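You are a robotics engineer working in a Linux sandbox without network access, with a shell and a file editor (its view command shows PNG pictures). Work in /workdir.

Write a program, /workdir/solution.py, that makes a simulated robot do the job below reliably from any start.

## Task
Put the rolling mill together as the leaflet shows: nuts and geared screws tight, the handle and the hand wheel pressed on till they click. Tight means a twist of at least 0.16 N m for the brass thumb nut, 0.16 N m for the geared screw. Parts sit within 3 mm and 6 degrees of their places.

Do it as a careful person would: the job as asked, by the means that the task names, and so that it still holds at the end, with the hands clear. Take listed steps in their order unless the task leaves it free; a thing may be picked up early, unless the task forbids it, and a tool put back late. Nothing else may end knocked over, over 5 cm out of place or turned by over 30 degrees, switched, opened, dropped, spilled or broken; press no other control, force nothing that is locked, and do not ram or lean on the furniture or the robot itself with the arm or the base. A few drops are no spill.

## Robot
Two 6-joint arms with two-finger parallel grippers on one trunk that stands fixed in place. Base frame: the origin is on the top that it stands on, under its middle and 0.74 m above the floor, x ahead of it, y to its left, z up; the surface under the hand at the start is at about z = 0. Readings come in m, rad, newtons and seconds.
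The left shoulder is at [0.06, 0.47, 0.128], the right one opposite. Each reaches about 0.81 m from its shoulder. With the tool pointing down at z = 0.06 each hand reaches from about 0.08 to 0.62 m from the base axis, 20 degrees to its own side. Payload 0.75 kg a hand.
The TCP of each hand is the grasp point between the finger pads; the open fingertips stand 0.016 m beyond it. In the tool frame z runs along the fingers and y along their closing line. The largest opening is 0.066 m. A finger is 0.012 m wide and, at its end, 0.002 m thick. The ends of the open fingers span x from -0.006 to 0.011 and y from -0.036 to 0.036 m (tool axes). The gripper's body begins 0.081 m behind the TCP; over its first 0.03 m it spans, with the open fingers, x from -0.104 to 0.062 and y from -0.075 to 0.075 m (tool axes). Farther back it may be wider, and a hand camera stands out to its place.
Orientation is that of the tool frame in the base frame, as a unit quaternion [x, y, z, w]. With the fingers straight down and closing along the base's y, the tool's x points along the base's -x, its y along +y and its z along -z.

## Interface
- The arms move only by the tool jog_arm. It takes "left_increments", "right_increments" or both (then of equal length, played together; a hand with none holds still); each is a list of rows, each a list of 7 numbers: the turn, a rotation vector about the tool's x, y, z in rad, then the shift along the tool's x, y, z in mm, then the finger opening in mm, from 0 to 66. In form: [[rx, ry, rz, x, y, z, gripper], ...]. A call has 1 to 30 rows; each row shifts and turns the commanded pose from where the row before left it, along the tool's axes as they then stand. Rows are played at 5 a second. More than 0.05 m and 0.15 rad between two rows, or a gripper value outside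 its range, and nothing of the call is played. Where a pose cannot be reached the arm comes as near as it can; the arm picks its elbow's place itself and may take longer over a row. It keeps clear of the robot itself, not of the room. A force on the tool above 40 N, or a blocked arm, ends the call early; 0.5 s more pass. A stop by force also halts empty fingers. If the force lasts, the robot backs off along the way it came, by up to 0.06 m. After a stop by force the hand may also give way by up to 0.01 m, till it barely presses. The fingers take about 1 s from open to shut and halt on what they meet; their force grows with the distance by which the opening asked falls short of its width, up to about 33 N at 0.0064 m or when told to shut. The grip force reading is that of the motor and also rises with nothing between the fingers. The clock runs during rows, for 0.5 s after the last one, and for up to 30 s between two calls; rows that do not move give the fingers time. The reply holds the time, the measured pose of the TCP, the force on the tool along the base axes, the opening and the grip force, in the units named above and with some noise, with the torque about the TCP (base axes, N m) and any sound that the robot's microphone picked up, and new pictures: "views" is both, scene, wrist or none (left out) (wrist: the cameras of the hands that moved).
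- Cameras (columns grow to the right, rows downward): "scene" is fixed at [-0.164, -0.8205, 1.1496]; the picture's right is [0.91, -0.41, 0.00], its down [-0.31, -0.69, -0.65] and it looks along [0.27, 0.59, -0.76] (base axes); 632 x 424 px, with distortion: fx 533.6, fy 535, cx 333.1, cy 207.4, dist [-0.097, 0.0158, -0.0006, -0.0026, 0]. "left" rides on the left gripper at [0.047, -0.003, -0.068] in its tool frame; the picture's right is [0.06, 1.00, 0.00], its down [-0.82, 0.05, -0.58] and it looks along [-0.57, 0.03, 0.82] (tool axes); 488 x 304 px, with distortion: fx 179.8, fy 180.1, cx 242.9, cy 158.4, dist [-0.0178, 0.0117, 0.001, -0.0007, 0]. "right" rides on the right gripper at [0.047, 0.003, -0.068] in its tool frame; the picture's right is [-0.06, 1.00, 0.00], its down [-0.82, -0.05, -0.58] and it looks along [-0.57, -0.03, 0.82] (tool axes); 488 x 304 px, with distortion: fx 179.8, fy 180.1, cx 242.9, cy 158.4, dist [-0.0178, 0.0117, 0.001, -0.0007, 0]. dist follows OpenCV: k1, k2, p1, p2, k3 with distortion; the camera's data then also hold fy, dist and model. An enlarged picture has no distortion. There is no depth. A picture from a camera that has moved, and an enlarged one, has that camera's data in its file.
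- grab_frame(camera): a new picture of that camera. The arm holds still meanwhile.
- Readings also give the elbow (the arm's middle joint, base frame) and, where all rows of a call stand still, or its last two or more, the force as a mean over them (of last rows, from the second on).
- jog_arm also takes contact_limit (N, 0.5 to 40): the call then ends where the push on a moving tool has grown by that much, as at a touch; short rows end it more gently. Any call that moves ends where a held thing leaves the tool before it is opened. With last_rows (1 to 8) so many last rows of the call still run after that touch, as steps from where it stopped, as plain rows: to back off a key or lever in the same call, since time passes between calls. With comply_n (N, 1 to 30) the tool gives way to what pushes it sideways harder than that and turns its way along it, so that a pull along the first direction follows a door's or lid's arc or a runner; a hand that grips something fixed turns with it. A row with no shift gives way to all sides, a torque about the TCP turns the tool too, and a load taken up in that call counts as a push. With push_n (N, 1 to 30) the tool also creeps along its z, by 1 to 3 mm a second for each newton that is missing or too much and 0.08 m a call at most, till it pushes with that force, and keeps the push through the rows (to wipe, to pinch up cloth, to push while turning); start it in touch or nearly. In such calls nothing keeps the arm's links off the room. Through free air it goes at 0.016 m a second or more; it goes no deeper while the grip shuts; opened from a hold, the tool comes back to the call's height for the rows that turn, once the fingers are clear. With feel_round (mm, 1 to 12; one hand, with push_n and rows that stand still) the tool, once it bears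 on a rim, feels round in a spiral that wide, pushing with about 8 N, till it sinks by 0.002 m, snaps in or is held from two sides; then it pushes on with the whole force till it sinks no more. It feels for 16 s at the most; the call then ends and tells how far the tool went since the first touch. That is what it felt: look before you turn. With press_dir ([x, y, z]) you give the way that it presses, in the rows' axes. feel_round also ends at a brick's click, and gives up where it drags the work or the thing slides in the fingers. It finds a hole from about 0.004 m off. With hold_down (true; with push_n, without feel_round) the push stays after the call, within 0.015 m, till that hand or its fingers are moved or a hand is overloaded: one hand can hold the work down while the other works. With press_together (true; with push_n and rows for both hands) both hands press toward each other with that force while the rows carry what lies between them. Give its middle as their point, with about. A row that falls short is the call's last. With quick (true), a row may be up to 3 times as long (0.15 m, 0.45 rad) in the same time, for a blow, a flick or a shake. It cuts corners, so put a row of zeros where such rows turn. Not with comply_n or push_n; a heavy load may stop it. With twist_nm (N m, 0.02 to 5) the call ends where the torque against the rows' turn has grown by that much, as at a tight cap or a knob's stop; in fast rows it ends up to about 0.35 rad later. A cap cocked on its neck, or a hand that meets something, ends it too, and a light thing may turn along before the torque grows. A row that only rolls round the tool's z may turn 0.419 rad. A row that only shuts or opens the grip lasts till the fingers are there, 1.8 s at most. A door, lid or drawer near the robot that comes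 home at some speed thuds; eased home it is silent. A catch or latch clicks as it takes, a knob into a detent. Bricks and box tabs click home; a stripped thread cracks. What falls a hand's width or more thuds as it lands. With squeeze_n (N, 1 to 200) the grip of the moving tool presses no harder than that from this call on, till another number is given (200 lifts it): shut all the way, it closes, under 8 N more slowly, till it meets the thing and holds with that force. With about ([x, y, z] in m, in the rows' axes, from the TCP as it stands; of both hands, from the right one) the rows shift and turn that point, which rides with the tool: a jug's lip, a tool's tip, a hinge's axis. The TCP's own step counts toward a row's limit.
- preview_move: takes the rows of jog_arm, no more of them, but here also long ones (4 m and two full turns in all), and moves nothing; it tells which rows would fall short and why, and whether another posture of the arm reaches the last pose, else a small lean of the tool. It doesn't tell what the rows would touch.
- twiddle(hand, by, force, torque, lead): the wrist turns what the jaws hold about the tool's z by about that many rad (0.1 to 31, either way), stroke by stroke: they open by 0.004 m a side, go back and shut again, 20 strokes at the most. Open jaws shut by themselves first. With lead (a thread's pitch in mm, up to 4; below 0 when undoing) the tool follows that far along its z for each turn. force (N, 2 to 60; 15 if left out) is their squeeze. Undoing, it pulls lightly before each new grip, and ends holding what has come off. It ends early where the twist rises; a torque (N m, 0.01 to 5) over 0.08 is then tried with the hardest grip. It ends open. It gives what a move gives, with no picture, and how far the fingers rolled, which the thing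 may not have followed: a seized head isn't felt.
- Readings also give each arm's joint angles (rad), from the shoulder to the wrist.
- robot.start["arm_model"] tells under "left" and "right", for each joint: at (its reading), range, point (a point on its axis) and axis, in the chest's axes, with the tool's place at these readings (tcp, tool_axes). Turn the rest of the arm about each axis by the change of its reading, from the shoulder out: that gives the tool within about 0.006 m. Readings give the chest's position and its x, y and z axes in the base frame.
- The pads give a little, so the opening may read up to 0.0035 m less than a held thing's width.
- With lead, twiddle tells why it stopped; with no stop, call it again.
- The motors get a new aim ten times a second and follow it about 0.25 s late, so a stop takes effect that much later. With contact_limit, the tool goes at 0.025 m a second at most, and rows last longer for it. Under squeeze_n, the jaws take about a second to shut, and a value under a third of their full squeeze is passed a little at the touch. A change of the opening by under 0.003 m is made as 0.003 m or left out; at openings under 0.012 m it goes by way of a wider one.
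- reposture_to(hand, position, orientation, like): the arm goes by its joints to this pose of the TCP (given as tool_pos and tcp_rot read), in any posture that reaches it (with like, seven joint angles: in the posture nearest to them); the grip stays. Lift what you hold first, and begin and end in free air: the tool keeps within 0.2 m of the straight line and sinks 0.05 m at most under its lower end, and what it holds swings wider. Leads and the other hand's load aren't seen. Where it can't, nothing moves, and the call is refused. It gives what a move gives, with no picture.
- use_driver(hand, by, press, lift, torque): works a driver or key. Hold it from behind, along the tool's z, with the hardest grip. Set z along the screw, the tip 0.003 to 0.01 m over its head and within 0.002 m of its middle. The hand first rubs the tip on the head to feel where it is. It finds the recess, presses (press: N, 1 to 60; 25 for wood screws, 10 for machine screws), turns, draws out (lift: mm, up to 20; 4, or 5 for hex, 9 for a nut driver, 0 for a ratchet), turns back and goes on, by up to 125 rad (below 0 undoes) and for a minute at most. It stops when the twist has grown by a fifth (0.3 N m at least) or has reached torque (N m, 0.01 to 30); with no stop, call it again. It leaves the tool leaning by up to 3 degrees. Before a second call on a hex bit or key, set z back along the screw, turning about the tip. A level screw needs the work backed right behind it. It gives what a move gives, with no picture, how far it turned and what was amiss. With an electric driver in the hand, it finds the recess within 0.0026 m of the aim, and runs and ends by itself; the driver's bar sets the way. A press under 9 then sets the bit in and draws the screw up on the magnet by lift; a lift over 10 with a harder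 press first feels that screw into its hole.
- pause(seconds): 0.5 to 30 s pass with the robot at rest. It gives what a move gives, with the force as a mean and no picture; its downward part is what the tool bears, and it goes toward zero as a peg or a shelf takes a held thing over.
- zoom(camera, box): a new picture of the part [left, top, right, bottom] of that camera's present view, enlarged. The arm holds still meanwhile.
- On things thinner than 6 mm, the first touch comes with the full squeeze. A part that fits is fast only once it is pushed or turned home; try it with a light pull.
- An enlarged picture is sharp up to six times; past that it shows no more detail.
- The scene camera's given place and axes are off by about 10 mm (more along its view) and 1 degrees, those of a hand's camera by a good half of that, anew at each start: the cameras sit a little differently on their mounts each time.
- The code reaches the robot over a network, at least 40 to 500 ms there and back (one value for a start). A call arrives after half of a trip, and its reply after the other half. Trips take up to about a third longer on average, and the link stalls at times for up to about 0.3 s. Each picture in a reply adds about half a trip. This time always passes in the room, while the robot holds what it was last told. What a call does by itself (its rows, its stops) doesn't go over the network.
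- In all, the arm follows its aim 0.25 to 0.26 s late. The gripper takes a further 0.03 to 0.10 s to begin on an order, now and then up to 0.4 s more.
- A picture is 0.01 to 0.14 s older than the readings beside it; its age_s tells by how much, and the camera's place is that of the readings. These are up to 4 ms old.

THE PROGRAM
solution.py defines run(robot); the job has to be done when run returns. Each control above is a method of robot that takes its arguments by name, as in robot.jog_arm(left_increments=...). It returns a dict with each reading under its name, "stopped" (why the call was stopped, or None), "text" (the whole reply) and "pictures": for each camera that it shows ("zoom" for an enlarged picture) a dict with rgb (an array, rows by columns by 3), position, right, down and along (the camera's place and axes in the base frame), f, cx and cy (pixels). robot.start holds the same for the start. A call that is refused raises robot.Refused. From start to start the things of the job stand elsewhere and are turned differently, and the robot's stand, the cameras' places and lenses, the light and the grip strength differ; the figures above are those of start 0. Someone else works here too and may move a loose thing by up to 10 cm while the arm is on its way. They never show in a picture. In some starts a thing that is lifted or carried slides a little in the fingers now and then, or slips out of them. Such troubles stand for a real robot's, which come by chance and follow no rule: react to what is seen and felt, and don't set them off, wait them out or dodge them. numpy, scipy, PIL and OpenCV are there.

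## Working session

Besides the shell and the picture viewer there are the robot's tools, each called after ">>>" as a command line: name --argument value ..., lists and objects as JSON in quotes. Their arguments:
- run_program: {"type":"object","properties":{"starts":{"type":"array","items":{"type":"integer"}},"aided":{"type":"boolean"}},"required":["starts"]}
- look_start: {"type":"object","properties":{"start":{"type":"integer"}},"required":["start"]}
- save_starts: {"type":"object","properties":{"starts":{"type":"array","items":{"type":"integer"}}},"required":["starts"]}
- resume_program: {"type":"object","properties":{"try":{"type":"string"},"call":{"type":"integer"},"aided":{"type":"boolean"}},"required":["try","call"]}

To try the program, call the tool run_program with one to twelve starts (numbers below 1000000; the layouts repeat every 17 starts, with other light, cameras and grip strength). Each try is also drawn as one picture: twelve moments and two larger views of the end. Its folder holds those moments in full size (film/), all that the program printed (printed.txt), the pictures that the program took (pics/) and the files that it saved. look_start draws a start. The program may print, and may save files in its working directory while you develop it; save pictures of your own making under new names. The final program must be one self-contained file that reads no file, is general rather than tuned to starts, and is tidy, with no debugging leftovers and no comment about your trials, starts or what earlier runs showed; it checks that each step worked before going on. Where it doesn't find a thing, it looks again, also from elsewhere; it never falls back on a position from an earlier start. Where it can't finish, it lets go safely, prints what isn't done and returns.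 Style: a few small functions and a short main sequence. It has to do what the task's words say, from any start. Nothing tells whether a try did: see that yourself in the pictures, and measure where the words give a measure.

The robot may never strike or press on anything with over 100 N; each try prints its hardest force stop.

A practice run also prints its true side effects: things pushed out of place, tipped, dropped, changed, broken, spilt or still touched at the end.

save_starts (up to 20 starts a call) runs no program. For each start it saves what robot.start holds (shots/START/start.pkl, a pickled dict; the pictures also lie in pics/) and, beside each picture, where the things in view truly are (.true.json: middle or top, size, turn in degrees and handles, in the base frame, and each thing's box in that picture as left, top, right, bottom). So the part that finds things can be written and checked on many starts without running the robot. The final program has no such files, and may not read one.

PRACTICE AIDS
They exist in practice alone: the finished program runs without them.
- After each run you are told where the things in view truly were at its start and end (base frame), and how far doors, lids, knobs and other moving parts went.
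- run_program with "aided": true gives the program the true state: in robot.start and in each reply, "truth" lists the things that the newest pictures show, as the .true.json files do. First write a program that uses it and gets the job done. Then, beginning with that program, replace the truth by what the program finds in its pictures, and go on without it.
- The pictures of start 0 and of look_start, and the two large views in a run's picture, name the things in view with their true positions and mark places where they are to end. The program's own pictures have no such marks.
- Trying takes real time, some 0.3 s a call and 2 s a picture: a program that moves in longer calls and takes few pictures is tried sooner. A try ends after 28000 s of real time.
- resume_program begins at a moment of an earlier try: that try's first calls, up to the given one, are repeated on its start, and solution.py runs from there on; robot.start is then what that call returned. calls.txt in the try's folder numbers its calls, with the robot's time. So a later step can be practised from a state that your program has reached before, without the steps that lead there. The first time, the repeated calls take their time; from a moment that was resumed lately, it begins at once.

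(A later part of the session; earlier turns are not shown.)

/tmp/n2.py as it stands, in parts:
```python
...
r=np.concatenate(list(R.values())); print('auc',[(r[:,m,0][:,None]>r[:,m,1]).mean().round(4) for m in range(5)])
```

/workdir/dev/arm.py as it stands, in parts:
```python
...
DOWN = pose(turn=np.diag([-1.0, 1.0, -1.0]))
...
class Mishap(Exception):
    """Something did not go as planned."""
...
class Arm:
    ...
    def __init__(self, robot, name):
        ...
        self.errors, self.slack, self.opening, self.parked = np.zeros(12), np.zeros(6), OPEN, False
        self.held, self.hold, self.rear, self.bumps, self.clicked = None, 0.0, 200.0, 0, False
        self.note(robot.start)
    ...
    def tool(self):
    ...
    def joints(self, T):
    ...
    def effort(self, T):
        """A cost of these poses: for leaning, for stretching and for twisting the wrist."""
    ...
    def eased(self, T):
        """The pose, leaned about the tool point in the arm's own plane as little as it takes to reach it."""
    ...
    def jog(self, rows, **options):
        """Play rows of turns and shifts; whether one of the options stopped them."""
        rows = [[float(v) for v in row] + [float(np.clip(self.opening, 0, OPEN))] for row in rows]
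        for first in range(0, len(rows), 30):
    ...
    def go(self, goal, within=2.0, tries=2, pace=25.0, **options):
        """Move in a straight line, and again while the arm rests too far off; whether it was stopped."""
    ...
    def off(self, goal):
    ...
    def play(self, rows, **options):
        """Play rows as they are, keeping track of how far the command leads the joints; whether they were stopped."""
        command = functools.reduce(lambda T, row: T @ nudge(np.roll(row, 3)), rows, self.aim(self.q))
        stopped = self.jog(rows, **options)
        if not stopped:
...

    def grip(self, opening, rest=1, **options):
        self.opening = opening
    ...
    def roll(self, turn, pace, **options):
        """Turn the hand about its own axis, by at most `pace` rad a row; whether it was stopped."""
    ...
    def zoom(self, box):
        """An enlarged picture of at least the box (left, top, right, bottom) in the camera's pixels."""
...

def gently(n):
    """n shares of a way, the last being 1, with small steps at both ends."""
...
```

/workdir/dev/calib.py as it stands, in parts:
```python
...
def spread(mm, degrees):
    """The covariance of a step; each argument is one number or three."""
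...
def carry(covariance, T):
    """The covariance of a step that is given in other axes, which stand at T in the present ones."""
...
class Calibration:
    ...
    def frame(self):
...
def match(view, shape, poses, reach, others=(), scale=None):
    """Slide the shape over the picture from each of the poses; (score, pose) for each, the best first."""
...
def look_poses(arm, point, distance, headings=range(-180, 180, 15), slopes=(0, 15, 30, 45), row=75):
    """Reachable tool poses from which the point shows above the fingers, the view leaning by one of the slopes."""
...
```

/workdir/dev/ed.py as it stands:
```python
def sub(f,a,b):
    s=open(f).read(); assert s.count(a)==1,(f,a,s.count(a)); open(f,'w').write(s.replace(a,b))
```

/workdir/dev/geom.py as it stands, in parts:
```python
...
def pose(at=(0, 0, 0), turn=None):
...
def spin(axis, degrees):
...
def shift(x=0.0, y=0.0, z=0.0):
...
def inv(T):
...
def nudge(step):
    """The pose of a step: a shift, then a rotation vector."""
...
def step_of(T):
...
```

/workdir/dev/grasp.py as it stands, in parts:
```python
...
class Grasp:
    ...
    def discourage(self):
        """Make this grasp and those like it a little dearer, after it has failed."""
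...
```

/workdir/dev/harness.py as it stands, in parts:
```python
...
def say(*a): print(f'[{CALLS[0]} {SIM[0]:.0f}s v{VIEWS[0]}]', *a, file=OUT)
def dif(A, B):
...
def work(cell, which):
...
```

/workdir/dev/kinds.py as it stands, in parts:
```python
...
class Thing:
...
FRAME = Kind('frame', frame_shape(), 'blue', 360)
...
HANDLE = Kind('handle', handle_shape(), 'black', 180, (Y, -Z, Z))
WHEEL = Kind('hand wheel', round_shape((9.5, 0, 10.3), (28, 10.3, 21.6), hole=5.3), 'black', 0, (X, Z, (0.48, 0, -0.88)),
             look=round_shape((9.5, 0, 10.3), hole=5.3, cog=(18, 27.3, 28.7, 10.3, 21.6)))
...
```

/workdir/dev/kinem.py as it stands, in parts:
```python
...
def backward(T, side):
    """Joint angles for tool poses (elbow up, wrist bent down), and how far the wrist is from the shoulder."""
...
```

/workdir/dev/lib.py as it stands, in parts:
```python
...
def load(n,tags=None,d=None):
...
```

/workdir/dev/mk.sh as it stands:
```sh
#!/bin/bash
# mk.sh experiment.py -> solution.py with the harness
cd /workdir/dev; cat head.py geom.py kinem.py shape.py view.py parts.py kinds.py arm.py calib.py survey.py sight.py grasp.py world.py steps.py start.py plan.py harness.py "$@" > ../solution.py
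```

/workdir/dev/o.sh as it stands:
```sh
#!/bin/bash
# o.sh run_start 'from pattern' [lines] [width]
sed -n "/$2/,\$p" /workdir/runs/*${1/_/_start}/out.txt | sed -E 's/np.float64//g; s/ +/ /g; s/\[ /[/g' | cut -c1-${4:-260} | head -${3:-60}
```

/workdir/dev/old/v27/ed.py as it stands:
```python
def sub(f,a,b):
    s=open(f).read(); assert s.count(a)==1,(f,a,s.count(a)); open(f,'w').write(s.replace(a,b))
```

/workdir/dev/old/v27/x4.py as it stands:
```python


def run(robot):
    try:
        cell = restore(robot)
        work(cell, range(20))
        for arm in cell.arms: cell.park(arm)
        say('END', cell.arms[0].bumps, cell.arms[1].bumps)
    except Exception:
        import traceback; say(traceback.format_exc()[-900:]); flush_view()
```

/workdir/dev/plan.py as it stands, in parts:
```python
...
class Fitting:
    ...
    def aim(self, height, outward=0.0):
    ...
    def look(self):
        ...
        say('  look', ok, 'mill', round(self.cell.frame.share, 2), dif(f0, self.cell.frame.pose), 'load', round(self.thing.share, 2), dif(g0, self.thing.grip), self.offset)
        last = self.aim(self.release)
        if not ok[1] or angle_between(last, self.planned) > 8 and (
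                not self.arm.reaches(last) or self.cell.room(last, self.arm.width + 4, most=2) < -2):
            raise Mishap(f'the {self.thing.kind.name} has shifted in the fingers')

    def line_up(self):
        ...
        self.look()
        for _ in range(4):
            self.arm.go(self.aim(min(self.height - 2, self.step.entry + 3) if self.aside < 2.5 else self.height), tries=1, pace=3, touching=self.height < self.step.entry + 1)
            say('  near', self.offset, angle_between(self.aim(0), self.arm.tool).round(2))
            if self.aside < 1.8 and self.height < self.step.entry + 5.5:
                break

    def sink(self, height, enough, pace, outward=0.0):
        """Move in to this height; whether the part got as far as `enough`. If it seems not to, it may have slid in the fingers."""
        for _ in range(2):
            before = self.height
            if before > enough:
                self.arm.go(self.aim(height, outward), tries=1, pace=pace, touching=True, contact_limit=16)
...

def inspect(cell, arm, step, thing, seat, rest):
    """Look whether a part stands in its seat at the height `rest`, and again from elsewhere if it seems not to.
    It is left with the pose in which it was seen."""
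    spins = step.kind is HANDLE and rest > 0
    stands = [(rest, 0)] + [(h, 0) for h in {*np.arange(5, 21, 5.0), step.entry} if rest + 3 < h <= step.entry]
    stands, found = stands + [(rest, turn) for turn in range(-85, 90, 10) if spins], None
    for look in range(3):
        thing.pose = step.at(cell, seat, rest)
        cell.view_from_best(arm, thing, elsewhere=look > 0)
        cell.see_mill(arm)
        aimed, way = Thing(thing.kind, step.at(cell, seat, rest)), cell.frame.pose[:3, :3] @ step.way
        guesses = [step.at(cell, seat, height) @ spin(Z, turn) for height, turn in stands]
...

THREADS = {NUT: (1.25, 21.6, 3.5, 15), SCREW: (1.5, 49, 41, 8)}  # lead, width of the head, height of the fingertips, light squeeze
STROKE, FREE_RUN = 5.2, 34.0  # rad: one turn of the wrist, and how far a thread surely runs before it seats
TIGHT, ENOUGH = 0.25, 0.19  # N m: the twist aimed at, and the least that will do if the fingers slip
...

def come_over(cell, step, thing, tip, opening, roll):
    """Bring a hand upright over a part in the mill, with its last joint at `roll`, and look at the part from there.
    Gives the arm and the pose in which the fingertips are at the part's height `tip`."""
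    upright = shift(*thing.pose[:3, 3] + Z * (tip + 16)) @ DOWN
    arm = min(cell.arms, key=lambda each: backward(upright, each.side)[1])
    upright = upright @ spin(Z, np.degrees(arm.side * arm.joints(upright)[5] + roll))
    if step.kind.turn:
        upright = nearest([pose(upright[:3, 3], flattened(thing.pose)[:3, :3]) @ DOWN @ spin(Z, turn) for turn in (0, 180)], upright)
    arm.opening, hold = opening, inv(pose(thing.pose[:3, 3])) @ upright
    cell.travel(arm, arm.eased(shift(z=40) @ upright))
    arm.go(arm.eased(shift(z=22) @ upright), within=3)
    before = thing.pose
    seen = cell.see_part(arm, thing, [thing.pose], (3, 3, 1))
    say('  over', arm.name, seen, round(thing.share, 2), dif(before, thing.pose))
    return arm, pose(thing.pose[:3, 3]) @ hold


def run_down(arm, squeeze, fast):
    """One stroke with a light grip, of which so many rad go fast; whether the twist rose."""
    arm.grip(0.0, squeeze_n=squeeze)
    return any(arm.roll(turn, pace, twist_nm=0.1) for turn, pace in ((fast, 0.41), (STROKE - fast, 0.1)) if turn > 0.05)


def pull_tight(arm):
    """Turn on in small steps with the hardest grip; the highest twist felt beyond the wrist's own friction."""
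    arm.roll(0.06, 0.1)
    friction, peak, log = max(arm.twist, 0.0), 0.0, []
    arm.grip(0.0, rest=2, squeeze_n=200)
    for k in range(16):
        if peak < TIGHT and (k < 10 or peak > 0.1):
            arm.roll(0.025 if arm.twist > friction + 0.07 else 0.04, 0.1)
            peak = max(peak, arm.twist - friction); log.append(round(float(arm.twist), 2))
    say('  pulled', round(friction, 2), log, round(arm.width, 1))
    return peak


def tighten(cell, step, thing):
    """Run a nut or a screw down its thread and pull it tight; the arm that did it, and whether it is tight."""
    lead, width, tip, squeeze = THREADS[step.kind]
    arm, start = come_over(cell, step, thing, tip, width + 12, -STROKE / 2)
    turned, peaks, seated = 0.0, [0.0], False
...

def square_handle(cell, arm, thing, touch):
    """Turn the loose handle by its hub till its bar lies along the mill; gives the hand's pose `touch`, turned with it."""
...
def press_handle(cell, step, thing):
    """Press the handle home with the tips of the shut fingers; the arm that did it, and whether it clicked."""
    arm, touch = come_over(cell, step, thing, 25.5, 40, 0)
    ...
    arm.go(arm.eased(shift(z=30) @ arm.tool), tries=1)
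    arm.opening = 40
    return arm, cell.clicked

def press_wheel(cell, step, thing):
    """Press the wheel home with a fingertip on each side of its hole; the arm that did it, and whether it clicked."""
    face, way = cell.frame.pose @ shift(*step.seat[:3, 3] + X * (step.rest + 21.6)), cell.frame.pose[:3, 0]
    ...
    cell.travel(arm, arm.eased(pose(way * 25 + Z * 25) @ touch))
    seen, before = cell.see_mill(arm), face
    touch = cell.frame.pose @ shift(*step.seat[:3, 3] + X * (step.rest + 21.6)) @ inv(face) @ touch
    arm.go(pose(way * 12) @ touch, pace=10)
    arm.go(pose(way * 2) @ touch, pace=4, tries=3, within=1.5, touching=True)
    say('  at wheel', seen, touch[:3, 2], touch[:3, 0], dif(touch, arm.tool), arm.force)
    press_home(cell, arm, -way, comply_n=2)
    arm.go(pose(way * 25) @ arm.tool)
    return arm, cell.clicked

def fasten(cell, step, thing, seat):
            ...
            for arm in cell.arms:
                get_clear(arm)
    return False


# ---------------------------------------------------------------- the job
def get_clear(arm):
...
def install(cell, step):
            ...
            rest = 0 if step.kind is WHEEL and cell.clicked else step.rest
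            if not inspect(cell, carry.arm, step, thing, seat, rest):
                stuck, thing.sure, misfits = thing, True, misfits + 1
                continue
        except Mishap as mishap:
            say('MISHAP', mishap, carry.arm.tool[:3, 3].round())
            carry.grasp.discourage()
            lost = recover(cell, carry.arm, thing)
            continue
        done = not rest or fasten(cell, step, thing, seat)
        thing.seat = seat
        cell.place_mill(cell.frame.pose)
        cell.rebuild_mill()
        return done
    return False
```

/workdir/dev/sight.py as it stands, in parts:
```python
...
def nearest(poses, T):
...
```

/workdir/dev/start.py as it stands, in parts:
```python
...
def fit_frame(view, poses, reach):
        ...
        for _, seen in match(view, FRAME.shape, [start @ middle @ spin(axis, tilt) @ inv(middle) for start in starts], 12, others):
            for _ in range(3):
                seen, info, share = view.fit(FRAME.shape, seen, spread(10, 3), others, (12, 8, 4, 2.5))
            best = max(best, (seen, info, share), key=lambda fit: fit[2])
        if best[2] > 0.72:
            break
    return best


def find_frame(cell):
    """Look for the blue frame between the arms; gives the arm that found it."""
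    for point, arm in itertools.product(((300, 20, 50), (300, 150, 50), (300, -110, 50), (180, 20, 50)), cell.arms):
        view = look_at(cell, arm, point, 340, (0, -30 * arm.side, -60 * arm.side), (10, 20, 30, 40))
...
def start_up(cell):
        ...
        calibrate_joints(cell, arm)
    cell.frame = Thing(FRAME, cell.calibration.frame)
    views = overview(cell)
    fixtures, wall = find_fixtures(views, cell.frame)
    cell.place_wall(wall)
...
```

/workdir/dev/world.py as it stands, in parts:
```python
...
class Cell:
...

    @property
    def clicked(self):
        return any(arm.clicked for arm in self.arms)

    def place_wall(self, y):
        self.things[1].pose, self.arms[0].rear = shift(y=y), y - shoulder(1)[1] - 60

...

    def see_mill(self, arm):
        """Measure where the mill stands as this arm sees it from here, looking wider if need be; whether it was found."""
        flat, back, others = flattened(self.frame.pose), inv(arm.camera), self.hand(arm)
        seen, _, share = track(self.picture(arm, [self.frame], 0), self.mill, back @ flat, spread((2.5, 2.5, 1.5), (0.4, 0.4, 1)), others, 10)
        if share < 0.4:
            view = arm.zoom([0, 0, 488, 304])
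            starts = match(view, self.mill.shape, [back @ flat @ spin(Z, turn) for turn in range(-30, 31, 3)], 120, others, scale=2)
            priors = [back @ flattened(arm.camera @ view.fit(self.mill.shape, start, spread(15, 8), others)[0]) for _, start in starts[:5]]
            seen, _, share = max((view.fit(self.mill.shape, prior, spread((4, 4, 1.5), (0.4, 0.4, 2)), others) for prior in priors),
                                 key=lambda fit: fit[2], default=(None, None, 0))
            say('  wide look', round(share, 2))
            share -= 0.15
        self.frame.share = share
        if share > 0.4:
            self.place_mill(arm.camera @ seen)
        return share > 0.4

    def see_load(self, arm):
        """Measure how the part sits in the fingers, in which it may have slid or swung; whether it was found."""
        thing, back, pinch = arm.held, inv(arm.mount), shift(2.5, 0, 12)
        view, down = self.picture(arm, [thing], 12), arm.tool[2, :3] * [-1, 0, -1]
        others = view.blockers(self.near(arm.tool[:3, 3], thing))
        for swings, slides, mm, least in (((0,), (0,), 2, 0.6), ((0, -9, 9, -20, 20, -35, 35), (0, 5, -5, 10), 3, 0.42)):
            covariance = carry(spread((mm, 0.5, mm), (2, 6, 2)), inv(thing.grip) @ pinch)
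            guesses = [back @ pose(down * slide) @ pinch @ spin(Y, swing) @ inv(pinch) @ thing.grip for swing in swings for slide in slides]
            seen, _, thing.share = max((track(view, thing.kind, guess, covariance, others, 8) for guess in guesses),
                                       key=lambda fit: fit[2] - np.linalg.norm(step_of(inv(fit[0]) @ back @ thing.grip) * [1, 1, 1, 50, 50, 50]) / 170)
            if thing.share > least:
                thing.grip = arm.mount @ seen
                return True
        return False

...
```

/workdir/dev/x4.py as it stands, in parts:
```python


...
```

```bash
cd /workdir/runs; grep -a "stroke.* w 0.0" 02[37]*/out.txt | grep -v start34 | cut -c1-150; python - <<'E'
import re,glob,numpy as np
for f in sorted(glob.glob('/workdir/runs/027*/out.txt'))[1:5]:
    row=[]
    for l in open(f,errors='ignore'):
        m=re.search(r'stroke \[(.*?)\] .* w ([\d.]+) twist \S+ \[(.*)\]',l)
        if m: row.append(f"{-float(m[1].split()[2]):.0f}>{float(m[3].split()[2]):.0f}")
        if 'STEP' in l and row: print(' '.join(row)); row=[]
E
grep -a "pulled" 027*/out.txt | sed -E 's/.*start([0-9]+).*pulled/\1/' | cut -c1-110 | head -50
```

```text
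023_start26/out.txt:[550 1150s v182]   stroke [-0.4 -0.6 -2.2] 3.9 True w 0.0 twist -0.01 [-0.94  0.24 11.75]
-0>-1 -1>-1 0>-0 0>-1 0>-1 1>-0 0>-0 0>-0 0>-0
-1>-2 -2>-3 -0>-1 1>1 -0>-1 -1>-5 -0>2 -0>-3 -3>-3
-0>-4 -0>-0 2>2 -1>-1 -1>-2 1>1 -0>-2 -1>-2 -1>-1
-0>0 0>-1 1>2 2>-0 1>-1 1>2 1>1 0>1 1>-2
-1>-3 -0>0 3>3 -0>-3 -0>0 -1>-3 -3>-4 0>1 1>1 1>1
0>0 -0>-4 1>-0 0>-1 1>0 -0>-0 0>-3 -3>-3 -2>-3
-0>-2 -0>3 -2>-3 0>1 -1>-1 1>0 1>1 2>3 -0>1
-1>-0 2>0 2>1 1>-1 1>-2 -1>-1 1>0 2>2 2>1
1>1 2>2 0>-1 -1>-2 -1>-2 -2>-3 1>1 2>2 2>0
-0>-1 0>-0 1>0 2>1 -1>-3 -1>-0 0>1 -0>-1 1>1 -1>-5 1>1 -1>-4 -0>3
-0>-2 1>4 2>-1 -2>-3 1>2 0>-1 -0>1 2>2 2>1
-0>-1 2>1 2>2 1>1 1>0 2>1 -1>-2 -0>-0 0>-0
-0>-2 0>0 3>3 -1>-2 -3>-4 1>-0 -1>-2 -0>0 -2>-2 1>1
2>4 -1>-4 0>5 -2>-2 -1>-2 -2>-2 1>1 3>3 -2>-4
0>-3 0>2 1>-2 -2>-3 -0>2 -1>-4 1>1 -0>0 0>-1
-0>1 0>-4 0>2 -1>-3 -3>-6 2>-0 -0>1 -1>-2 -2>-2
34 0.0 [0.08, 0.08, 0.13, 0.12, 0.17, 0.15, 0.18, 0.21, 0.18, 0.22, 0.25] 21.2
34 0.0 [-0.03, -0.04, -0.01, -0.07, -0.04, 0.02, 0.07, 0.03, 0.04, 0.08] 0.0
34 0.0 [0.15, 0.17, 0.17, 0.21, 0.22, 0.21, 0.23, 0.25] 45.8
34 0.01 [0.15, 0.18, 0.2, 0.22, 0.21, 0.27] 45.8
35 0.0 [0.18, 0.19, 0.17, 0.22, 0.18, 0.2, 0.24, 0.27] 21.2
35 0.01 [0.15, 0.14, 0.12, 0.18, 0.2, 0.19, 0.2, 0.22, 0.23, 0.27] 21.7
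35 0.02 [0.19, 0.18, 0.2, 0.21, 0.27, 0.26, 0.24, 0.3] 45.8
35 0.01 [0.07, 0.1, 0.13, 0.12, 0.15, 0.16, 0.18, 0.19, 0.22, 0.22, 0.24, 0.25, 0.28] 45.8
36 0.01 [0.14, 0.14, 0.13, 0.17, 0.2, 0.12, 0.15, 0.12, 0.1, 0.01, 0.13, 0.16, 0.17, 0.25, 0.23, 0.24] 20.9
36 0.0 [0.27] 22.0
36 0.02 [0.2, 0.23, 0.19, 0.2, 0.22, 0.23, 0.26, 0.28] 21.2
36 0.01 [0.15, 0.16, 0.22, 0.23, 0.24, 0.23, 0.26] 46.1
36 0.02 [0.2, 0.22, 0.26, 0.23, 0.23, 0.27, 0.31] 45.7
38 0.0 [0.1, 0.13, 0.17, 0.16, 0.16, 0.18, 0.23, 0.17, 0.24, 0.24, 0.31] 21.1
38 0.0 [0.03, 0.04, 0.02, 0.06, 0.05, 0.04, 0.03, 0.02, 0.04, -0.01] 20.7
38 0.01 [0.03, 0.07, 0.02, 0.01, 0.03, 0.04, 0.06, 0.01, 0.06, 0.04] 21.1
38 0.0 [0.15, 0.17, 0.18, 0.17, 0.22, 0.21, 0.22, 0.18, 0.05, 0.03, 0.05, 0.09, 0.12, 0.15, 0.16, 0.19] 20.4
38 0.01 [0.17, 0.18, 0.23, 0.2, 0.22, 0.26, 0.25, 0.26, 0.32] 45.9
38 0.0 [0.19, 0.21, 0.24, 0.25] 45.9
39 0.04 [0.2, 0.14, 0.2, 0.12, 0.11, 0.05, 0.05, 0.08, 0.19, 0.14, 0.18, 0.19, 0.19, 0.21, 0.19, 0.21] 21.0
39 0.0 [0.24, 0.28] 21.7
39 0.01 [0.25, 0.23, 0.26, 0.3] 21.0
39 0.02 [0.2, 0.21, 0.2, 0.21, 0.24, 0.29] 45.8
39 0.0 [0.17, 0.2, 0.2, 0.22, 0.28] 45.8
41 0.01 [-0.04, 0.06, 0.16, 0.18, 0.14, 0.14, 0.15, 0.15, 0.17, 0.2, 0.23, 0.26, 0.29] 20.8
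41 0.0 [0.02, 0.02, 0.1, 0.12, 0.21, 0.2, 0.19, 0.19, 0.25] 20.8
41 0.01 [0.12, 0.14, 0.16, 0.13, 0.18, 0.24, 0.24, 0.29] 45.9
41 0.0 [0.17, 0.18, 0.18, 0.21, 0.22, 0.23, 0.26] 45.9
44 0.01 [0.13, 0.16, 0.1, 0.14, 0.15, 0.17, 0.22, 0.23, 0.23, 0.24, 0.23, 0.28] 21.3
44 0.0 [0.11, 0.19, 0.15, 0.12, 0.19, 0.18, 0.18, 0.21, 0.2, 0.2, 0.23, 0.25] 21.0
44 0.0 [0.17, 0.21, 0.18, 0.21, 0.22, 0.29] 45.9
44 0.01 [0.14, 0.17, 0.19, 0.2, 0.19, 0.23, 0.23, 0.27] 45.6
46 0.01 [0.12, 0.16, 0.14, 0.12, 0.18, 0.19, 0.18, 0.17, 0.21, 0.28] 21.4
46 0.0 [0.2, 0.28] 20.9
46 0.01 [0.2, 0.2, 0.19, 0.22, 0.21, 0.27] 45.7
46 0.01 [0.18, 0.17, 0.2, 0.22, 0.22, 0.23, 0.26] 45.9
47 0.0 [0.14, 0.16, 0.17, 0.19, 0.18, 0.18, 0.23, 0.27] 21.6
47 0.02 [0.03, 0.04, 0.06, 0.05, 0.02, 0.02, 0.04, 0.03, 0.0, 0.07] 21.1
47 0.01 [0.09, 0.11, 0.2, 0.23, 0.24, 0.23, 0.25, 0.28] 20.9
47 0.01 [0.19, 0.22, 0.26, 0.21, 0.27] 45.8
47 0.03 [0.16, 0.18, 0.21, 0.21, 0.24, 0.27, 0.29] 45.8
50 0.0 [0.15, 0.16, 0.16, 0.16, 0.14, 0.19, 0.22, 0.19, 0.23, 0.19, 0.18, 0.14, 0.09, 0.12, 0.07, 0.09] 21.7
50 0.02 [0.26, 0.24, 0.3] 20.9
50 0.01 [-0.03, 0.05, 0.13, 0.12, 0.15, 0.18, 0.16, 0.2, 0.23, 0.26] 20.9
50 0.0 [0.19, 0.2, 0.18, 0.21, 0.24, 0.21, 0.3] 46.0
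50 0.03 [0.2, 0.24, 0.23, 0.23, 0.27, 0.27, 0.3] 46.0
```

```bash
cd /workdir/dev; export OMP_NUM_THREADS=1 OPENBLAS_NUM_THREADS=1; ./o.sh 023_26 '^.54[0-9] 11' 22 150; python - <<'E'
import ed
ed.sub('arm.py','''    def grip(self, opening, rest=1, **options):''','''    def settle(self):
        """Take back the lead of the command, so that the joints do not creep on."""
        ahead, self.slack = self.aim(self.q), np.zeros(6)
        self.jog([np.roll(step_of(inv(ahead) @ self.aim(self.q)), 3)])

    def grip(self, opening, rest=1, **options):''')
s=open('world.py').read()
a=s.index('    def see_mill('); b=s.index('    def see_load(')
s=s[:a]+'''    def see_mill(self, arm):
        """Measure where the mill stands as this arm sees it from here, looking wider if need be.
        False if it should show but does not."""
        flat, back, others = flattened(self.frame.pose), inv(arm.camera), self.hand(arm)
        if len(View.any().edges(self.mill.shape, back @ flat, others)[0]) < 20:
            return True
        for least in (0.4, 0.52):
            if least > 0.5:
                view = arm.zoom([0, 0, 488, 304])
                starts = match(view, self.mill.shape, [back @ flat @ spin(Z, turn) for turn in range(-45, 46, 3)], 120, others, scale=2)
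                fits = [view.fit(self.mill.shape, view.fit(self.mill.shape, start, spread(15, 8), others)[0], spread(5, 3), others) for _, start in starts[:6]]
                flat = flattened(arm.camera @ max(fits, key=lambda fit: fit[2], default=[back @ flat])[0])
                say('  wide look', [round(fit[2], 2) for fit in fits], dif(self.frame.pose, flat))
            view = self.picture(arm, [Thing(FRAME, flat)], 0)
            seen, _, self.frame.share = track(view, self.mill, back @ flat, spread((2.5, 2.5, 1.5), (0.4, 0.4, 1)), others, 10)
            self.frame.sure = self.frame.share > least
            if self.frame.sure:
                self.place_mill(arm.camera @ seen)
                break
        return self.frame.sure

    def find_mill(self, arm):
        """Look for the mill from farther off: it may have been pushed."""
        poses = [T for T in look_poses(arm, self.frame.middle, 280, range(-120, 121, 40), (20, 35), 85) if self.room(T, arm.opening) > 15]
        for T in sorted(poses, key=lambda each: float(arm.effort(each)))[:4]:
            self.travel(arm, T)
            if self.see_mill(arm):
                return
        raise Mishap('the mill is not to be found')

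'''+s[b:]
open('world.py','w').write(s)
ed.sub('world.py','''    def place_wall(self, y):''','''    @property
    def busy(self):
        """The arm that is at work."""
        return min(self.arms, key=lambda arm: arm.parked)

    def place_wall(self, y):''')
ed.sub('start.py','''    cell.frame = Thing(FRAME, cell.calibration.frame)
''','''    cell.frame = Thing(FRAME, cell.calibration.frame)
    cell.frame.sure = True
''')
ed.sub('harness.py','''    cell.rebuild_mill()
    return cell''','''    cell.rebuild_mill(); cell.frame.sure = True
    return cell''')
ed.sub('plan.py','''        last = self.aim(self.release)
        if not ok[1] or''','''        last = self.aim(self.release)
        if not ok[0]:
            raise Mishap('the mill is not where it was')
        if not ok[1] or''')
ed.sub('plan.py','''    spins = step.kind is HANDLE and rest > 0
    stands = [(rest, 0)] + [(h, 0) for h in {*np.arange(5, 21, 5.0), step.entry} if rest + 3 < h <= step.entry]
    stands, found = stands + [(rest, turn) for turn in range(-85, 90, 10) if spins], None
    for look in range(3):
        thing.pose = step.at(cell, seat, rest)
        cell.view_from_best(arm, thing, elsewhere=look > 0)
        cell.see_mill(arm)
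''','''    arm, found, spins = cell.busy, None, step.kind is HANDLE and rest > 0
    stands = [(rest, 0)] + [(h, 0) for h in {*np.arange(5, 21, 5.0), step.entry} if rest + 3 < h <= step.entry]
    stands += [(rest, turn) for turn in range(-85, 90, 10) if step.kind is HANDLE]
    for look in range(3):
        thing.pose = step.at(cell, seat, rest)
        cell.view_from_best(arm, thing, elsewhere=look > 0)
        if not cell.see_mill(arm):
            cell.find_mill(arm)
            continue
''')
ed.sub('plan.py','def inspect(cell, arm, step,','def inspect(cell, step,')
ed.sub('plan.py','inspect(cell, carry.arm, step,','inspect(cell, step,')
s=open('plan.py').read()
a=s.index('def come_over('); b=s.index('def square_handle(')
s=s[:a]+'''def come_over(cell, step, thing, tip, opening, roll):
    """Bring a hand upright over a part in the mill, with its last joint at `roll`, and look at the part from there.
    Gives the arm and the pose in which the fingertips are at the part's height `tip`."""
    upright = shift(*thing.pose[:3, 3] + Z * (tip + 16)) @ DOWN
    arm = min(cell.arms, key=lambda each: backward(upright, each.side)[1])
    upright = upright @ spin(Z, np.degrees(arm.side * arm.joints(upright)[5] + roll))
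    if step.kind.turn:
        upright = nearest([pose(upright[:3, 3], flattened(thing.pose)[:3, :3]) @ DOWN @ spin(Z, turn) for turn in (0, 180)], upright)
    arm.opening, hold = opening, inv(pose(thing.pose[:3, 3])) @ upright
    cell.travel(arm, arm.eased(shift(z=40) @ upright))
    arm.go(arm.eased(shift(z=22) @ upright), within=3)
    before = thing.pose  #dbg
    if not cell.see_part(arm, thing, [thing.pose], (3, 3, 1)):
        raise Mishap(f'the {step.kind.name} is not where it was')
    say('  over', arm.name, round(thing.share, 2), dif(before, thing.pose))
    return arm, pose(thing.pose[:3, 3]) @ hold


def clasp(arm, width, squeeze):
    """Shut the fingers on a head of about this width."""
    arm.grip(0.0, rest=1 + (squeeze > 30), squeeze_n=squeeze)
    if arm.width < width - 7:
        raise Mishap('the fingers missed the head')


def run_down(arm, width, squeeze, fast):
    """One stroke with a light grip, of which so many rad go fast; whether the twist rose."""
    clasp(arm, width, squeeze)
    return any(arm.roll(turn, pace, twist_nm=0.1) for turn, pace in ((fast, 0.41), (STROKE - fast, 0.1)) if turn > 0.05)


def pull_tight(arm, width):
    """Turn on in small steps with the hardest grip; the highest twist felt beyond the wrist's own friction."""
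    arm.roll(0.06, 0.1)
    friction, peak = max(arm.twist, 0.0), 0.0
    log = []  #dbg
    clasp(arm, width, 200)
    for k in range(16):
        if peak < TIGHT and (k < 10 or peak > 0.1):
            arm.roll(0.025 if arm.twist > friction + 0.07 else 0.04, 0.1)
            peak = max(peak, arm.twist - friction)
            log.append(round(float(arm.twist), 2))  #dbg
    say('  pulled', round(friction, 2), log, round(arm.width, 1))
    return peak


def come_to(arm, goal, height):
    """Bring the open fingers to their place round a head, if they are off it or more than so many mm too high or low."""
    if arm.off(goal) > 2 or abs(arm.tool[2, 3] - goal[2, 3]) > height:
        arm.go(goal, within=1.2, tries=3, pace=6, contact_limit=20)
        if arm.off(goal) > 4:
            raise Mishap('the fingers do not get round the head')
        arm.settle()


def tighten(cell, step, thing):
    """Run a nut or a screw down its thread and pull it tight; whether it is tight."""
    lead, width, tip, squeeze = THREADS[step.kind]
    left = np.clip((inv(cell.frame.pose) @ thing.pose)[2, 3] - step.seat[2, 3], 0, step.rest + 1)
    arm, start = come_over(cell, step, thing, tip, width + 12, -STROKE / 2)
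    turned, peaks, seated = 0.0, [0.0], False
    for _ in range(18):
        goal = shift(z=-min(lead * turned / 2 / np.pi, left)) @ start
        come_to(arm, goal, 2.5)
        before = arm.q[5]
        d0 = dif(goal, arm.tool)  #dbg
        if seated:
            peaks.append(pull_tight(arm, width))
            seated = peaks[-1] > 0.1
        else:
            seated = run_down(arm, width, squeeze, np.clip(FREE_RUN - turned, 0, STROKE)) or turned > FREE_RUN
        turn = abs(arm.q[5] - before)
        say('  stroke', d0[:3], round(turned + turn, 1), seated, 'w', round(arm.width, 1), 'twist', round(arm.twist, 2), arm.tool[:3, 3] - goal[:3, 3])
        arm.grip(width + 12, squeeze_n=200)
        if max(peaks) > (TIGHT if len(peaks) < 4 else ENOUGH) or len(peaks) > 6:
            break
        come_to(arm, unspun(step.kind, goal, arm.tool), 3.5)
        if arm.roll(-turn, 0.41, twist_nm=0.16):
            raise Mishap('the open fingers catch on something')
        turned += turn
    arm.go(arm.eased(shift(z=30) @ arm.tool), tries=1)
    return max(peaks) > ENOUGH


'''+s[b:]
open('plan.py','w').write(s)
ed.sub('plan.py','NUT: (1.25, 21.6, 3.5, 15)','NUT: (1.25, 21.6, 5, 15)')
ed.sub('plan.py','''the shut fingers; the arm that did it, and whether it clicked."""''','''the shut fingers; whether it clicked."""''')
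ed.sub('plan.py','''of its hole; the arm that did it, and whether it clicked."""''','''of its hole; whether it clicked."""''')
ed.sub('plan.py','''    arm.opening = 40
    return arm, cell.clicked''','''    arm.opening = 40
    return cell.clicked''')
ed.sub('plan.py','''    arm.go(pose(way * 25) @ arm.tool)
    return arm, cell.clicked''','''    arm.go(pose(way * 25) @ arm.tool)
    return cell.clicked''')
ed.sub('plan.py','''    seen, before = cell.see_mill(arm), face
''','''    if not cell.see_mill(arm):
        raise Mishap('the mill is not where it was')
''')
ed.sub('plan.py',"say('  at wheel', seen, ","say('  at wheel', ")
ed.sub('plan.py','''    for _ in range(3):
        try:
            arm, fast = {HANDLE: press_handle, WHEEL: press_wheel}.get(step.kind, tighten)(cell, step, thing)
            if inspect(cell, arm, step, thing, seat, 0) and fast:
                return True
        except Mishap as mishap:
            say('MISHAP', mishap)
            for arm in cell.arms:
                get_clear(arm)
    return False
''','''    for _ in range(4):
        try:
            fast = {HANDLE: press_handle, WHEEL: press_wheel}.get(step.kind, tighten)(cell, step, thing)
        except Mishap as mishap:
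            say('MISHAP', mishap)
            get_clear(cell.busy)
            fast = False
        if inspect(cell, step, thing, seat, 0) and fast:
            return True
    return False
''')
ed.sub('plan.py','''                stuck, thing.sure, misfits = thing, True, misfits + 1
                continue
        except Mishap as mishap:
            say('MISHAP', mishap, carry.arm.tool[:3, 3].round())
            carry.grasp.discourage()
            lost = recover(cell, carry.arm, thing)
            continue
        done = not rest or fasten(cell, step, thing, seat)
''','''                stuck, thing.sure, misfits = thing, True, misfits + 1
                continue
            done = not rest or fasten(cell, step, thing, seat)
        except Mishap as mishap:
            say('MISHAP', mishap, carry.arm.tool[:3, 3].round())
            carry.grasp.discourage()
            lost = recover(cell, cell.busy, thing)
            continue
''')
ed.sub('plan.py','''        get_clear(arm)
    cell.things.remove(thing)''','''        get_clear(arm)
    if not cell.frame.sure:
        cell.find_mill(arm)
    cell.things.remove(thing)''')
E
grep -n "def unspun" -A6 sight.py
```

```text
[542 1131s v181] guesses [(0.7, [0.4, 0.2, -0.7]), (0.57, [-0.8, -0.3, 0.8]), (0.48, [-0.4, 0.2, 2.1])]
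[542 1131s v181] inspect 0.7 [0.28 -0.42 -0.69] [-1.8 -1.5 0. ]
[545 1139s v182] over right True 0.85 [-0.1 -0.6 0.5 3.5 1. -0. ]
[550 1150s v182] > jog_arm stopped in row 10 (right hand): the held thing left the tool; the commanded pose is now the measured one
[550 1150s v182] stroke [-0.4 -0.6 -2.2] 3.9 True w 0.0 twist -0.01 [-0.94 0.24 11.75]
[566 1172s v182] pulled 0.02 [0.04, -0.02, 0.03, 0.03, 0.08, 0.02, 0.04, 0.01, 0.04, 0.05] 21.8
[566 1172s v182] stroke [-0.3 -0.5 -1.5] 4.3 False w 21.8 twist 0.05 [-0.56 0.44 1.52]
[571 1182s v182] stroke [-1.1 -0.6 -1.5] 9.5 False w 21.2 twist -0.0 [-0.99 -0.15 8.26]
[577 1194s v182] stroke [-0.3 -0.3 1.5] 14.7 False w 21.2 twist 0.02 [-0.54 1.03 -6.65]
[585 1210s v182] stroke [0.5 -0.7 -0.9] 19.9 False w 21.4 twist 0.02 [-0.63 0.61 1.41]
[592 1224s v182] stroke [0.3 0.1 1.6] 25.1 False w 21.4 twist 0.06 [-0.95 0.75 -2.68]
[597 1234s v182] stroke [-0.3 -1. 2.3] 30.3 False w 21.4 twist 0.0 [-0.86 0.68 -3.69]
[603 1249s v182] stroke [-0.6 -0.8 2.4] 35.4 False w 21.4 twist 0.0 [-0.59 0.98 -5.24]
[611 1272s v182] > jog_arm stopped in row 19 (right hand): the torque grew by the amount asked; the commanded pose is now the measured one
[611 1272s v182] stroke [-0.4 0. -0.6] 40.2 True w 21.4 twist -0.08 [-1.07 0.92 4.33]
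[632 1298s v182] pulled 0.0 [0.13, 0.1, 0.01, 0.04, 0.04, 0.09, 0.09, 0.15, 0.18, 0.17, 0.19, 0.18, 0.24, 0.28] 20.9
[632 1298s v182] stroke [-0.1 0.1 -0.4] 40.6 True w 20.9 twist 0.28 [-1.35 0.37 4.58]
[637 1305s v184] guesses [(0.72, [0.0, -0.2, 0.6]), (0.75, [-0.4, 0.0, 1.3]), (0.34, [-0.3, 0.4, 10.0]), (0.34, [-0.6, 0.6, 10.6]), (0.33, [-0.8, 0.6,
[637 1305s v184] inspect 0.75 [0.43 0.16 1.25] [-2.2 0.1 -0. ]
[637 1305s v184] checkpoint 14
[637 1305s v184] cpu 3.3
[637 1305s v184] STEP 15
22:def unspun(kind, T, like, back=False):
23-    """A round thing's pose T, turned about its axis to match another pose; with `back`, that one turned to match T."""
24-    R = inv(T) @ like
25-    turn = 0 if kind.turn else np.degrees(np.arctan2(R[1, 0] - R[0, 1], R[0, 0] + R[1, 1]))
26-    return like @ spin(Z, -turn) if back else T @ spin(Z, turn)
27-
28-
```

```bash
cd /workdir/dev; export OMP_NUM_THREADS=1 OPENBLAS_NUM_THREADS=1; python - <<'E'
import ed
ed.sub('arm.py','''    def settle(self):
        """Take back the lead of the command, so that the joints do not creep on."""
        ahead, self.slack = self.aim(self.q), np.zeros(6)
        self.jog([np.roll(step_of(inv(ahead) @ self.aim(self.q)), 3)])
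''','''    def settle(self):
        """Take back the lead of the command, so that the joints do not creep on."""
        ahead, self.slack = self.aim(self.q), np.zeros(6)
        self.jog([np.roll(step_of(inv(ahead) @ self.aim(self.q)), 3)])

    def adjust(self, goal):
        """A short move, after which the command leads the joints no more than it did before."""
        start, slack, self.played = self.tool, self.slack, np.eye(4)
        if not self.go(goal, within=1.2, tries=3, pace=6, contact_limit=20):
            self.jog([np.roll(step_of(inv(start @ self.played) @ self.tool), 3)])
            self.slack = slack
''')
ed.sub('arm.py','''        rows = [[float(v) for v in row] + [float(np.clip''','''        self.played = chained(self.played, rows)
        rows = [[float(v) for v in row] + [float(np.clip''')
ed.sub('arm.py','''        command = functools.reduce(lambda T, row: T @ nudge(np.roll(row, 3)), rows, self.aim(self.q))
''','''        command = chained(self.aim(self.q), rows)
''')
ed.sub('arm.py','''def gently(n):''','''def chained(T, rows):
    """The pose to which rows of turns and shifts lead."""
    return functools.reduce(lambda last, row: last @ nudge(np.roll(row, 3)), rows, T)


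def gently(n):''')
ed.sub('arm.py','''self.bumps, self.clicked = None, 0.0, 200.0, 0, False''','''self.bumps, self.clicked, self.played = None, 0.0, 200.0, 0, False, np.eye(4)''')
ed.sub('plan.py','''def come_to(arm, goal, height):
    """Bring the open fingers to their place round a head, if they are off it or more than so many mm too high or low."""
    if arm.off(goal) > 2 or abs(arm.tool[2, 3] - goal[2, 3]) > height:
        arm.go(goal, within=1.2, tries=3, pace=6, contact_limit=20)
        if arm.off(goal) > 4:
            raise Mishap('the fingers do not get round the head')
        arm.settle()
''','''def come_to(arm, goal, within):
    """Bring the open fingers to their place round a head, if they are off it."""
    if arm.off(goal) > within:
        arm.adjust(goal)
    if arm.off(goal) > 4.5:
        raise Mishap('the fingers do not get round the head')
''')
ed.sub('plan.py','''        come_to(arm, goal, 2.5)
''','''        come_to(arm, goal, 1.8)
''')
ed.sub('plan.py','''        come_to(arm, unspun(step.kind, goal, arm.tool), 3.5)
        if arm.roll(-turn, 0.41, twist_nm=0.16):
            raise Mishap('the open fingers catch on something')
''','''        if arm.tool[2, 3] < goal[2, 3] - 3:
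            arm.adjust(shift(z=3) @ arm.tool)
        if arm.roll(-turn, 0.41, twist_nm=0.16):
            raise Mishap('the open fingers catch on something')
        if not seated:
            arm.play([[0, 0, 0, 0, 0, lead * turn / 2 / np.pi]])
''')
ed.sub('plan.py','''    turned, peaks, seated = 0.0, [0.0], False
''','''    turned, peaks, seated = 0.0, [0.0], False
    arm.settle()
''')
E
python - <<'E'
import pickle,numpy as np
# how do stops change the height? and how long do contact_limit calls take
import glob
for run in ('027_start36',):
    f=open(f'/workdir/runs/{run}/jogs.pkl','rb'); last=None
    while True:
        try: n,name,k,r=pickle.load(f)
        except EOFError: break
        if last and last[3].get('stopped') and 'torque' in last[3]['stopped']:
            a='left' if 'left_increments' in k else 'right'; print(n,np.round(1000*(np.array(r[a+'_tool_pos'])-last[3][a+'_tool_pos']),1))
        last=(n,name,k,r)
E
```

```text
470 [0.3 0.1 0. ]
572 [ 0.   0.2 -1. ]
661 [-0.5 -0.3  0. ]
748 [ 0.3  0.7 -0.5]
```

```bash
cd /workdir/dev; export OMP_NUM_THREADS=1 OPENBLAS_NUM_THREADS=1; cat > st3.py <<'E'
import re,glob,sys,collections
for run in sys.argv[1:]:
  for f in sorted(glob.glob(f'/workdir/runs/{run}*/out.txt')):
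    k=None; C=collections.defaultdict(collections.Counter); last={}
    for l in open(f,errors='ignore'):
        m=re.search(r'STEP (\d+)',l)
        if m: k=int(m[1])
        for w,t in (('felt','f'),('drawn out','D'),(' inspect ','i'),('MISHAP','M'),('handle turn','h'),('  short ','s'),('PLAN','p')):
            if w in l: C[k][t]+=1
        m=re.search(r'pressed (\d+)',l)
        if m: last[k]=m[1]
    out=[]
    for k,c in C.items():
        base={'i':2 if k in (13,14,15,16,18) else 1,'p':2 if k==9 else 1,'h':1}
        s=''.join(f'{t}{n}' for t,n in c.items() if n>base.get(t,0))
        if s: out.append(f'{k}:{s}')
    print(f.split('/')[3],' '.join(out),'| press',last)
E
python st3.py 027; ./mk.sh x4.py; python dry.py 1 | tail -5
```

```text
027_start34 1:p2 2:s1f1 10:s1f1 14:M3 15:p5M3 18:h2 19:p2s1f1 | press {18: '24', 19: '20'}
027_start35 0:p2M1 3:s2 4:s1 11:s1f1 16:s1f1 18:h2 19:p2i3 | press {18: '20', 19: '20'}
027_start36 11:s1f1 17:s1f1 18:s1f1 19:p2i3 | press {18: '20', 19: '20'}
027_start38 2:s1f1 3:s2 7:p2 11:s1f1 13:s1f1 17:s1f1 19:s1f1 | press {18: '20', 19: '20'}
027_start39 0:p3M2 1:p2i2 2:i2 8:p2 11:s1f1 13:s1f1 17:s1f1 18:s1f1h2 19:s1f1 | press {18: '24', 19: '20'}
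027_start41 8:p2M1 | press {}
027_start44 1:p2 9:p4M2 11:p3s3i2M1f2 12:p4M3s1f1D1 13:s1f1 14:s1f1 15:p4M1 16:s1f1 17:s1f1 | press {18: '24', 19: '20'}
027_start46 1:p2i3 3:p2M1 4:s1 5:s1f1 11:s1f1 15:p4M1s1f1 18:h2 | press {18: '24', 19: '20'}
027_start47 0:p2 11:s1f1 19:s1f1 | press {18: '20', 19: '20'}
027_start49 0:p12s11f12D12M12 | press {}
027_start50 11:s1f1 12:s1f1 14:s1f1 17:s1f1 19:s1f1 | press {18: '24', 19: '20'}
```

```bash
cd /workdir/dev; export OMP_NUM_THREADS=1 OPENBLAS_NUM_THREADS=1; sed -i "s/^M=Mock/G['frame_look']=lambda *a:1.0\nM=Mock/" dry.py; (python dry.py 1 > /tmp/dry.txt 2>&1 &); ./o.sh 027_35 'STEP 19' 60 190 | grep -v "guesses\|  *> " | cut -d']' -f2- | head -48; ./o.sh 027_46 'STEP 1$' 32 190 | cut -d']' -f2- | grep -a "inspect\|PLAN\|guess\|sink"
```

```text
 STEP 19
 PLAN hand wheel [254. -321. 37.] right 1.1 w 55.6 tilt 15 25 drop 3.5 direct 
 identify hand wheel ('hand wheel', 0.82, array([-0.25, 0.01, 0.32]), 91)
 at part 0.83 [-0.3 -0.2 0.2 0.1 0.2 0.3] [0.1 -0.4 -2.2]
 gripped 54.8 of 55.6 force 33.4
 in hand True 0.85 54.8 [-0.1 0.6 0.7 2.2 0.1 0. ]
 look (True, True) mill 0.76 [-0.5 0.7 1.1 0.3 -0.1 0. ] load 0.87 [-0. -0.1 0.2 0. 0.1 -0. ] [34.01 -1.23 -3.6 ]
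 near [33.38 -0.21 0.64] 0.16
 near [23.02 0.28 -0.17] 0.2
 sink [13.57 0.19 -0.08] to 12.5 [-1.8 -4.3 -1.4]
 sink [2.31 0.07 0.04] to 2.0 [-1.9 -4.4 -0.3]
 pressed 12 [296.87 -52.89 69.97] [-1.9 -12. -2.4] False
 pressed 16 [297.2 -52.33 69.94] [-4.5 -17.9 -1.9] False
 pressed 20 [295.83 -50.85 70.02] [-4.3 -23.2 -1.3] True
 relax [-0.4 -12.8 3.8] [295.84 -50.77 69.9 ]
 relax [3.9 -4.8 -0.2] [295.46 -50.96 69.96]
 relax [6.2 -3.8 -2.2] [295.37 -50.95 69.97]
 relax [4.9 -3.3 -3. ] [295.25 -51.06 70.03]
 relax [3.4 -4.9 -1. ] [295.23 -51.09 70.02]
 relax [2.1 -4.5 0.2] [295.34 -51.13 70.01]
 inspect 0.79 [9.71 -1.12 -0.71] [-3.5 2.5 -0. ]
 inspect 0.81 [9.87 -1.24 -0.03] [-3.6 2. -0. ]
 PLAN hand wheel [299. -60. 57.] right 1.5 w 55.6 tilt 28 25 drop 3.5 direct 
 at part 0.92 [-0.2 -0.9 1.6 0.2 -0.1 -0.2] [1.4 2.9 -0.8]
 gripped 54.5 of 55.6 force 32.7
 in hand True 0.89 54.5 [0.1 0.5 0. 1.5 -0.6 0. ]
 look (True, True) mill 0.85 [0.2 -0.2 0.6 -0.1 0. -0.3] load 0.9 [0. 0. -0. 0. -0. -0.] [31.48 1.61 -0.7 ]
 near [21.63 -0.25 -0.21] 0.47
 sink [13.01 0.15 0.16] to 12.5 [-1.7 -4.1 -0.4]
 sink [1.46 0.9 -0.13] to 2.0 [-1.7 -5.6 0.7]
 pressed 12 [296.97 -53.3 69.01] [-5.2 -15.9 -0.4] False
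 pressed 16 [296.65 -52.74 68.75] [-3.2 -17.6 -0.1] False
 pressed 20 [296.58 -51.3 69.03] [-3.7 -24.5 -0.3] True
 relax [1.4 -13. 2.5] [296.66 -51.17 68.95]
 relax [4.4 -6.3 -0.7] [296.37 -51.28 69.01]
 relax [4.4 -4.7 -0.8] [295.52 -51.57 68.88]
 relax [4.4 -1.9 -1.7] [295.38 -51.66 68.96]
 relax [2.9 -4.4 -1.7] [295.29 -51.64 68.96]
 relax [3.9 -3.4 -0.7] [295.38 -51.75 68.95]
 inspect 0.88 [2.32 -1.09 -0.42] [0.7 0.7 0. ]
 checkpoint 19
 cpu 7.5
 END 0 0
 PLAN short bearing [238. 503. 11.] left 0.5 w 29.2 tilt 8 8 drop 14.0 direct 
 sink [-0.39 -0.18 75.97] to 77 [1.8 -2.1 1.6]
 sink [-0.17 -0.08 12.71] to 12.5 [0. -3. 1.8]
 guesses [(0.93, [0.4, -0.0, 0.2]), (0.93, [0.7, 0.1, 1.9]), (0.97, [-0.1, -1.8, 11.5]), (0.78, [1.1, 0.4, 13.3]), (0.3, [0.3, -0.3, 84.1]), (0.78, [0.8, 0.9, 14.7])]
 inspect 0.97 [0.09 1.87 11.52] [0.3 -0.1 3.9]
 guesses [(0.95, [0.5, -0.1, 0.5]), (0.93, [1.4, -0.1, 3.7]), (0.97, [0.0, -1.8, 10.9]), (0.77, [1.2, 0.3, 12.4]), (0.29, [-2.3, -1.4, 87.1]), (0.88, [1.0, 0.7, 14.0])]
 inspect 0.97 [0.04 1.87 10.93] [0.1 -0.2 3.7]
 PLAN short bearing [294. -4. 56.] right 1.0 w 29.2 tilt 15 15 drop 14.0 direct 
 sink [0.34 0.1 77.13] to 77 [2.5 3.5 -0.5]
 sink [0.02 0.22 10.54] to 12.5 [-0.7 0. -0.6]
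 guesses [(0.92, [-0.1, -0.5, 0.4]), (0.92, [0.5, -0.5, 0.6]), (0.7, [1.2, -0.4, 1.5]), (0.34, [0.9, -0.5, 12.9]), (0.54, [0.5, -4.3, 77.8]), (0.28, [-0.4, 0.2, 21.9])]
 inspect 0.92 [0.07 -0.49 0.36] [-0. 1. 0.2]
 PLAN plain roller [381. 304. 32.] left 0.8 w 32 tilt 8 8 drop 0.0 direct 
```

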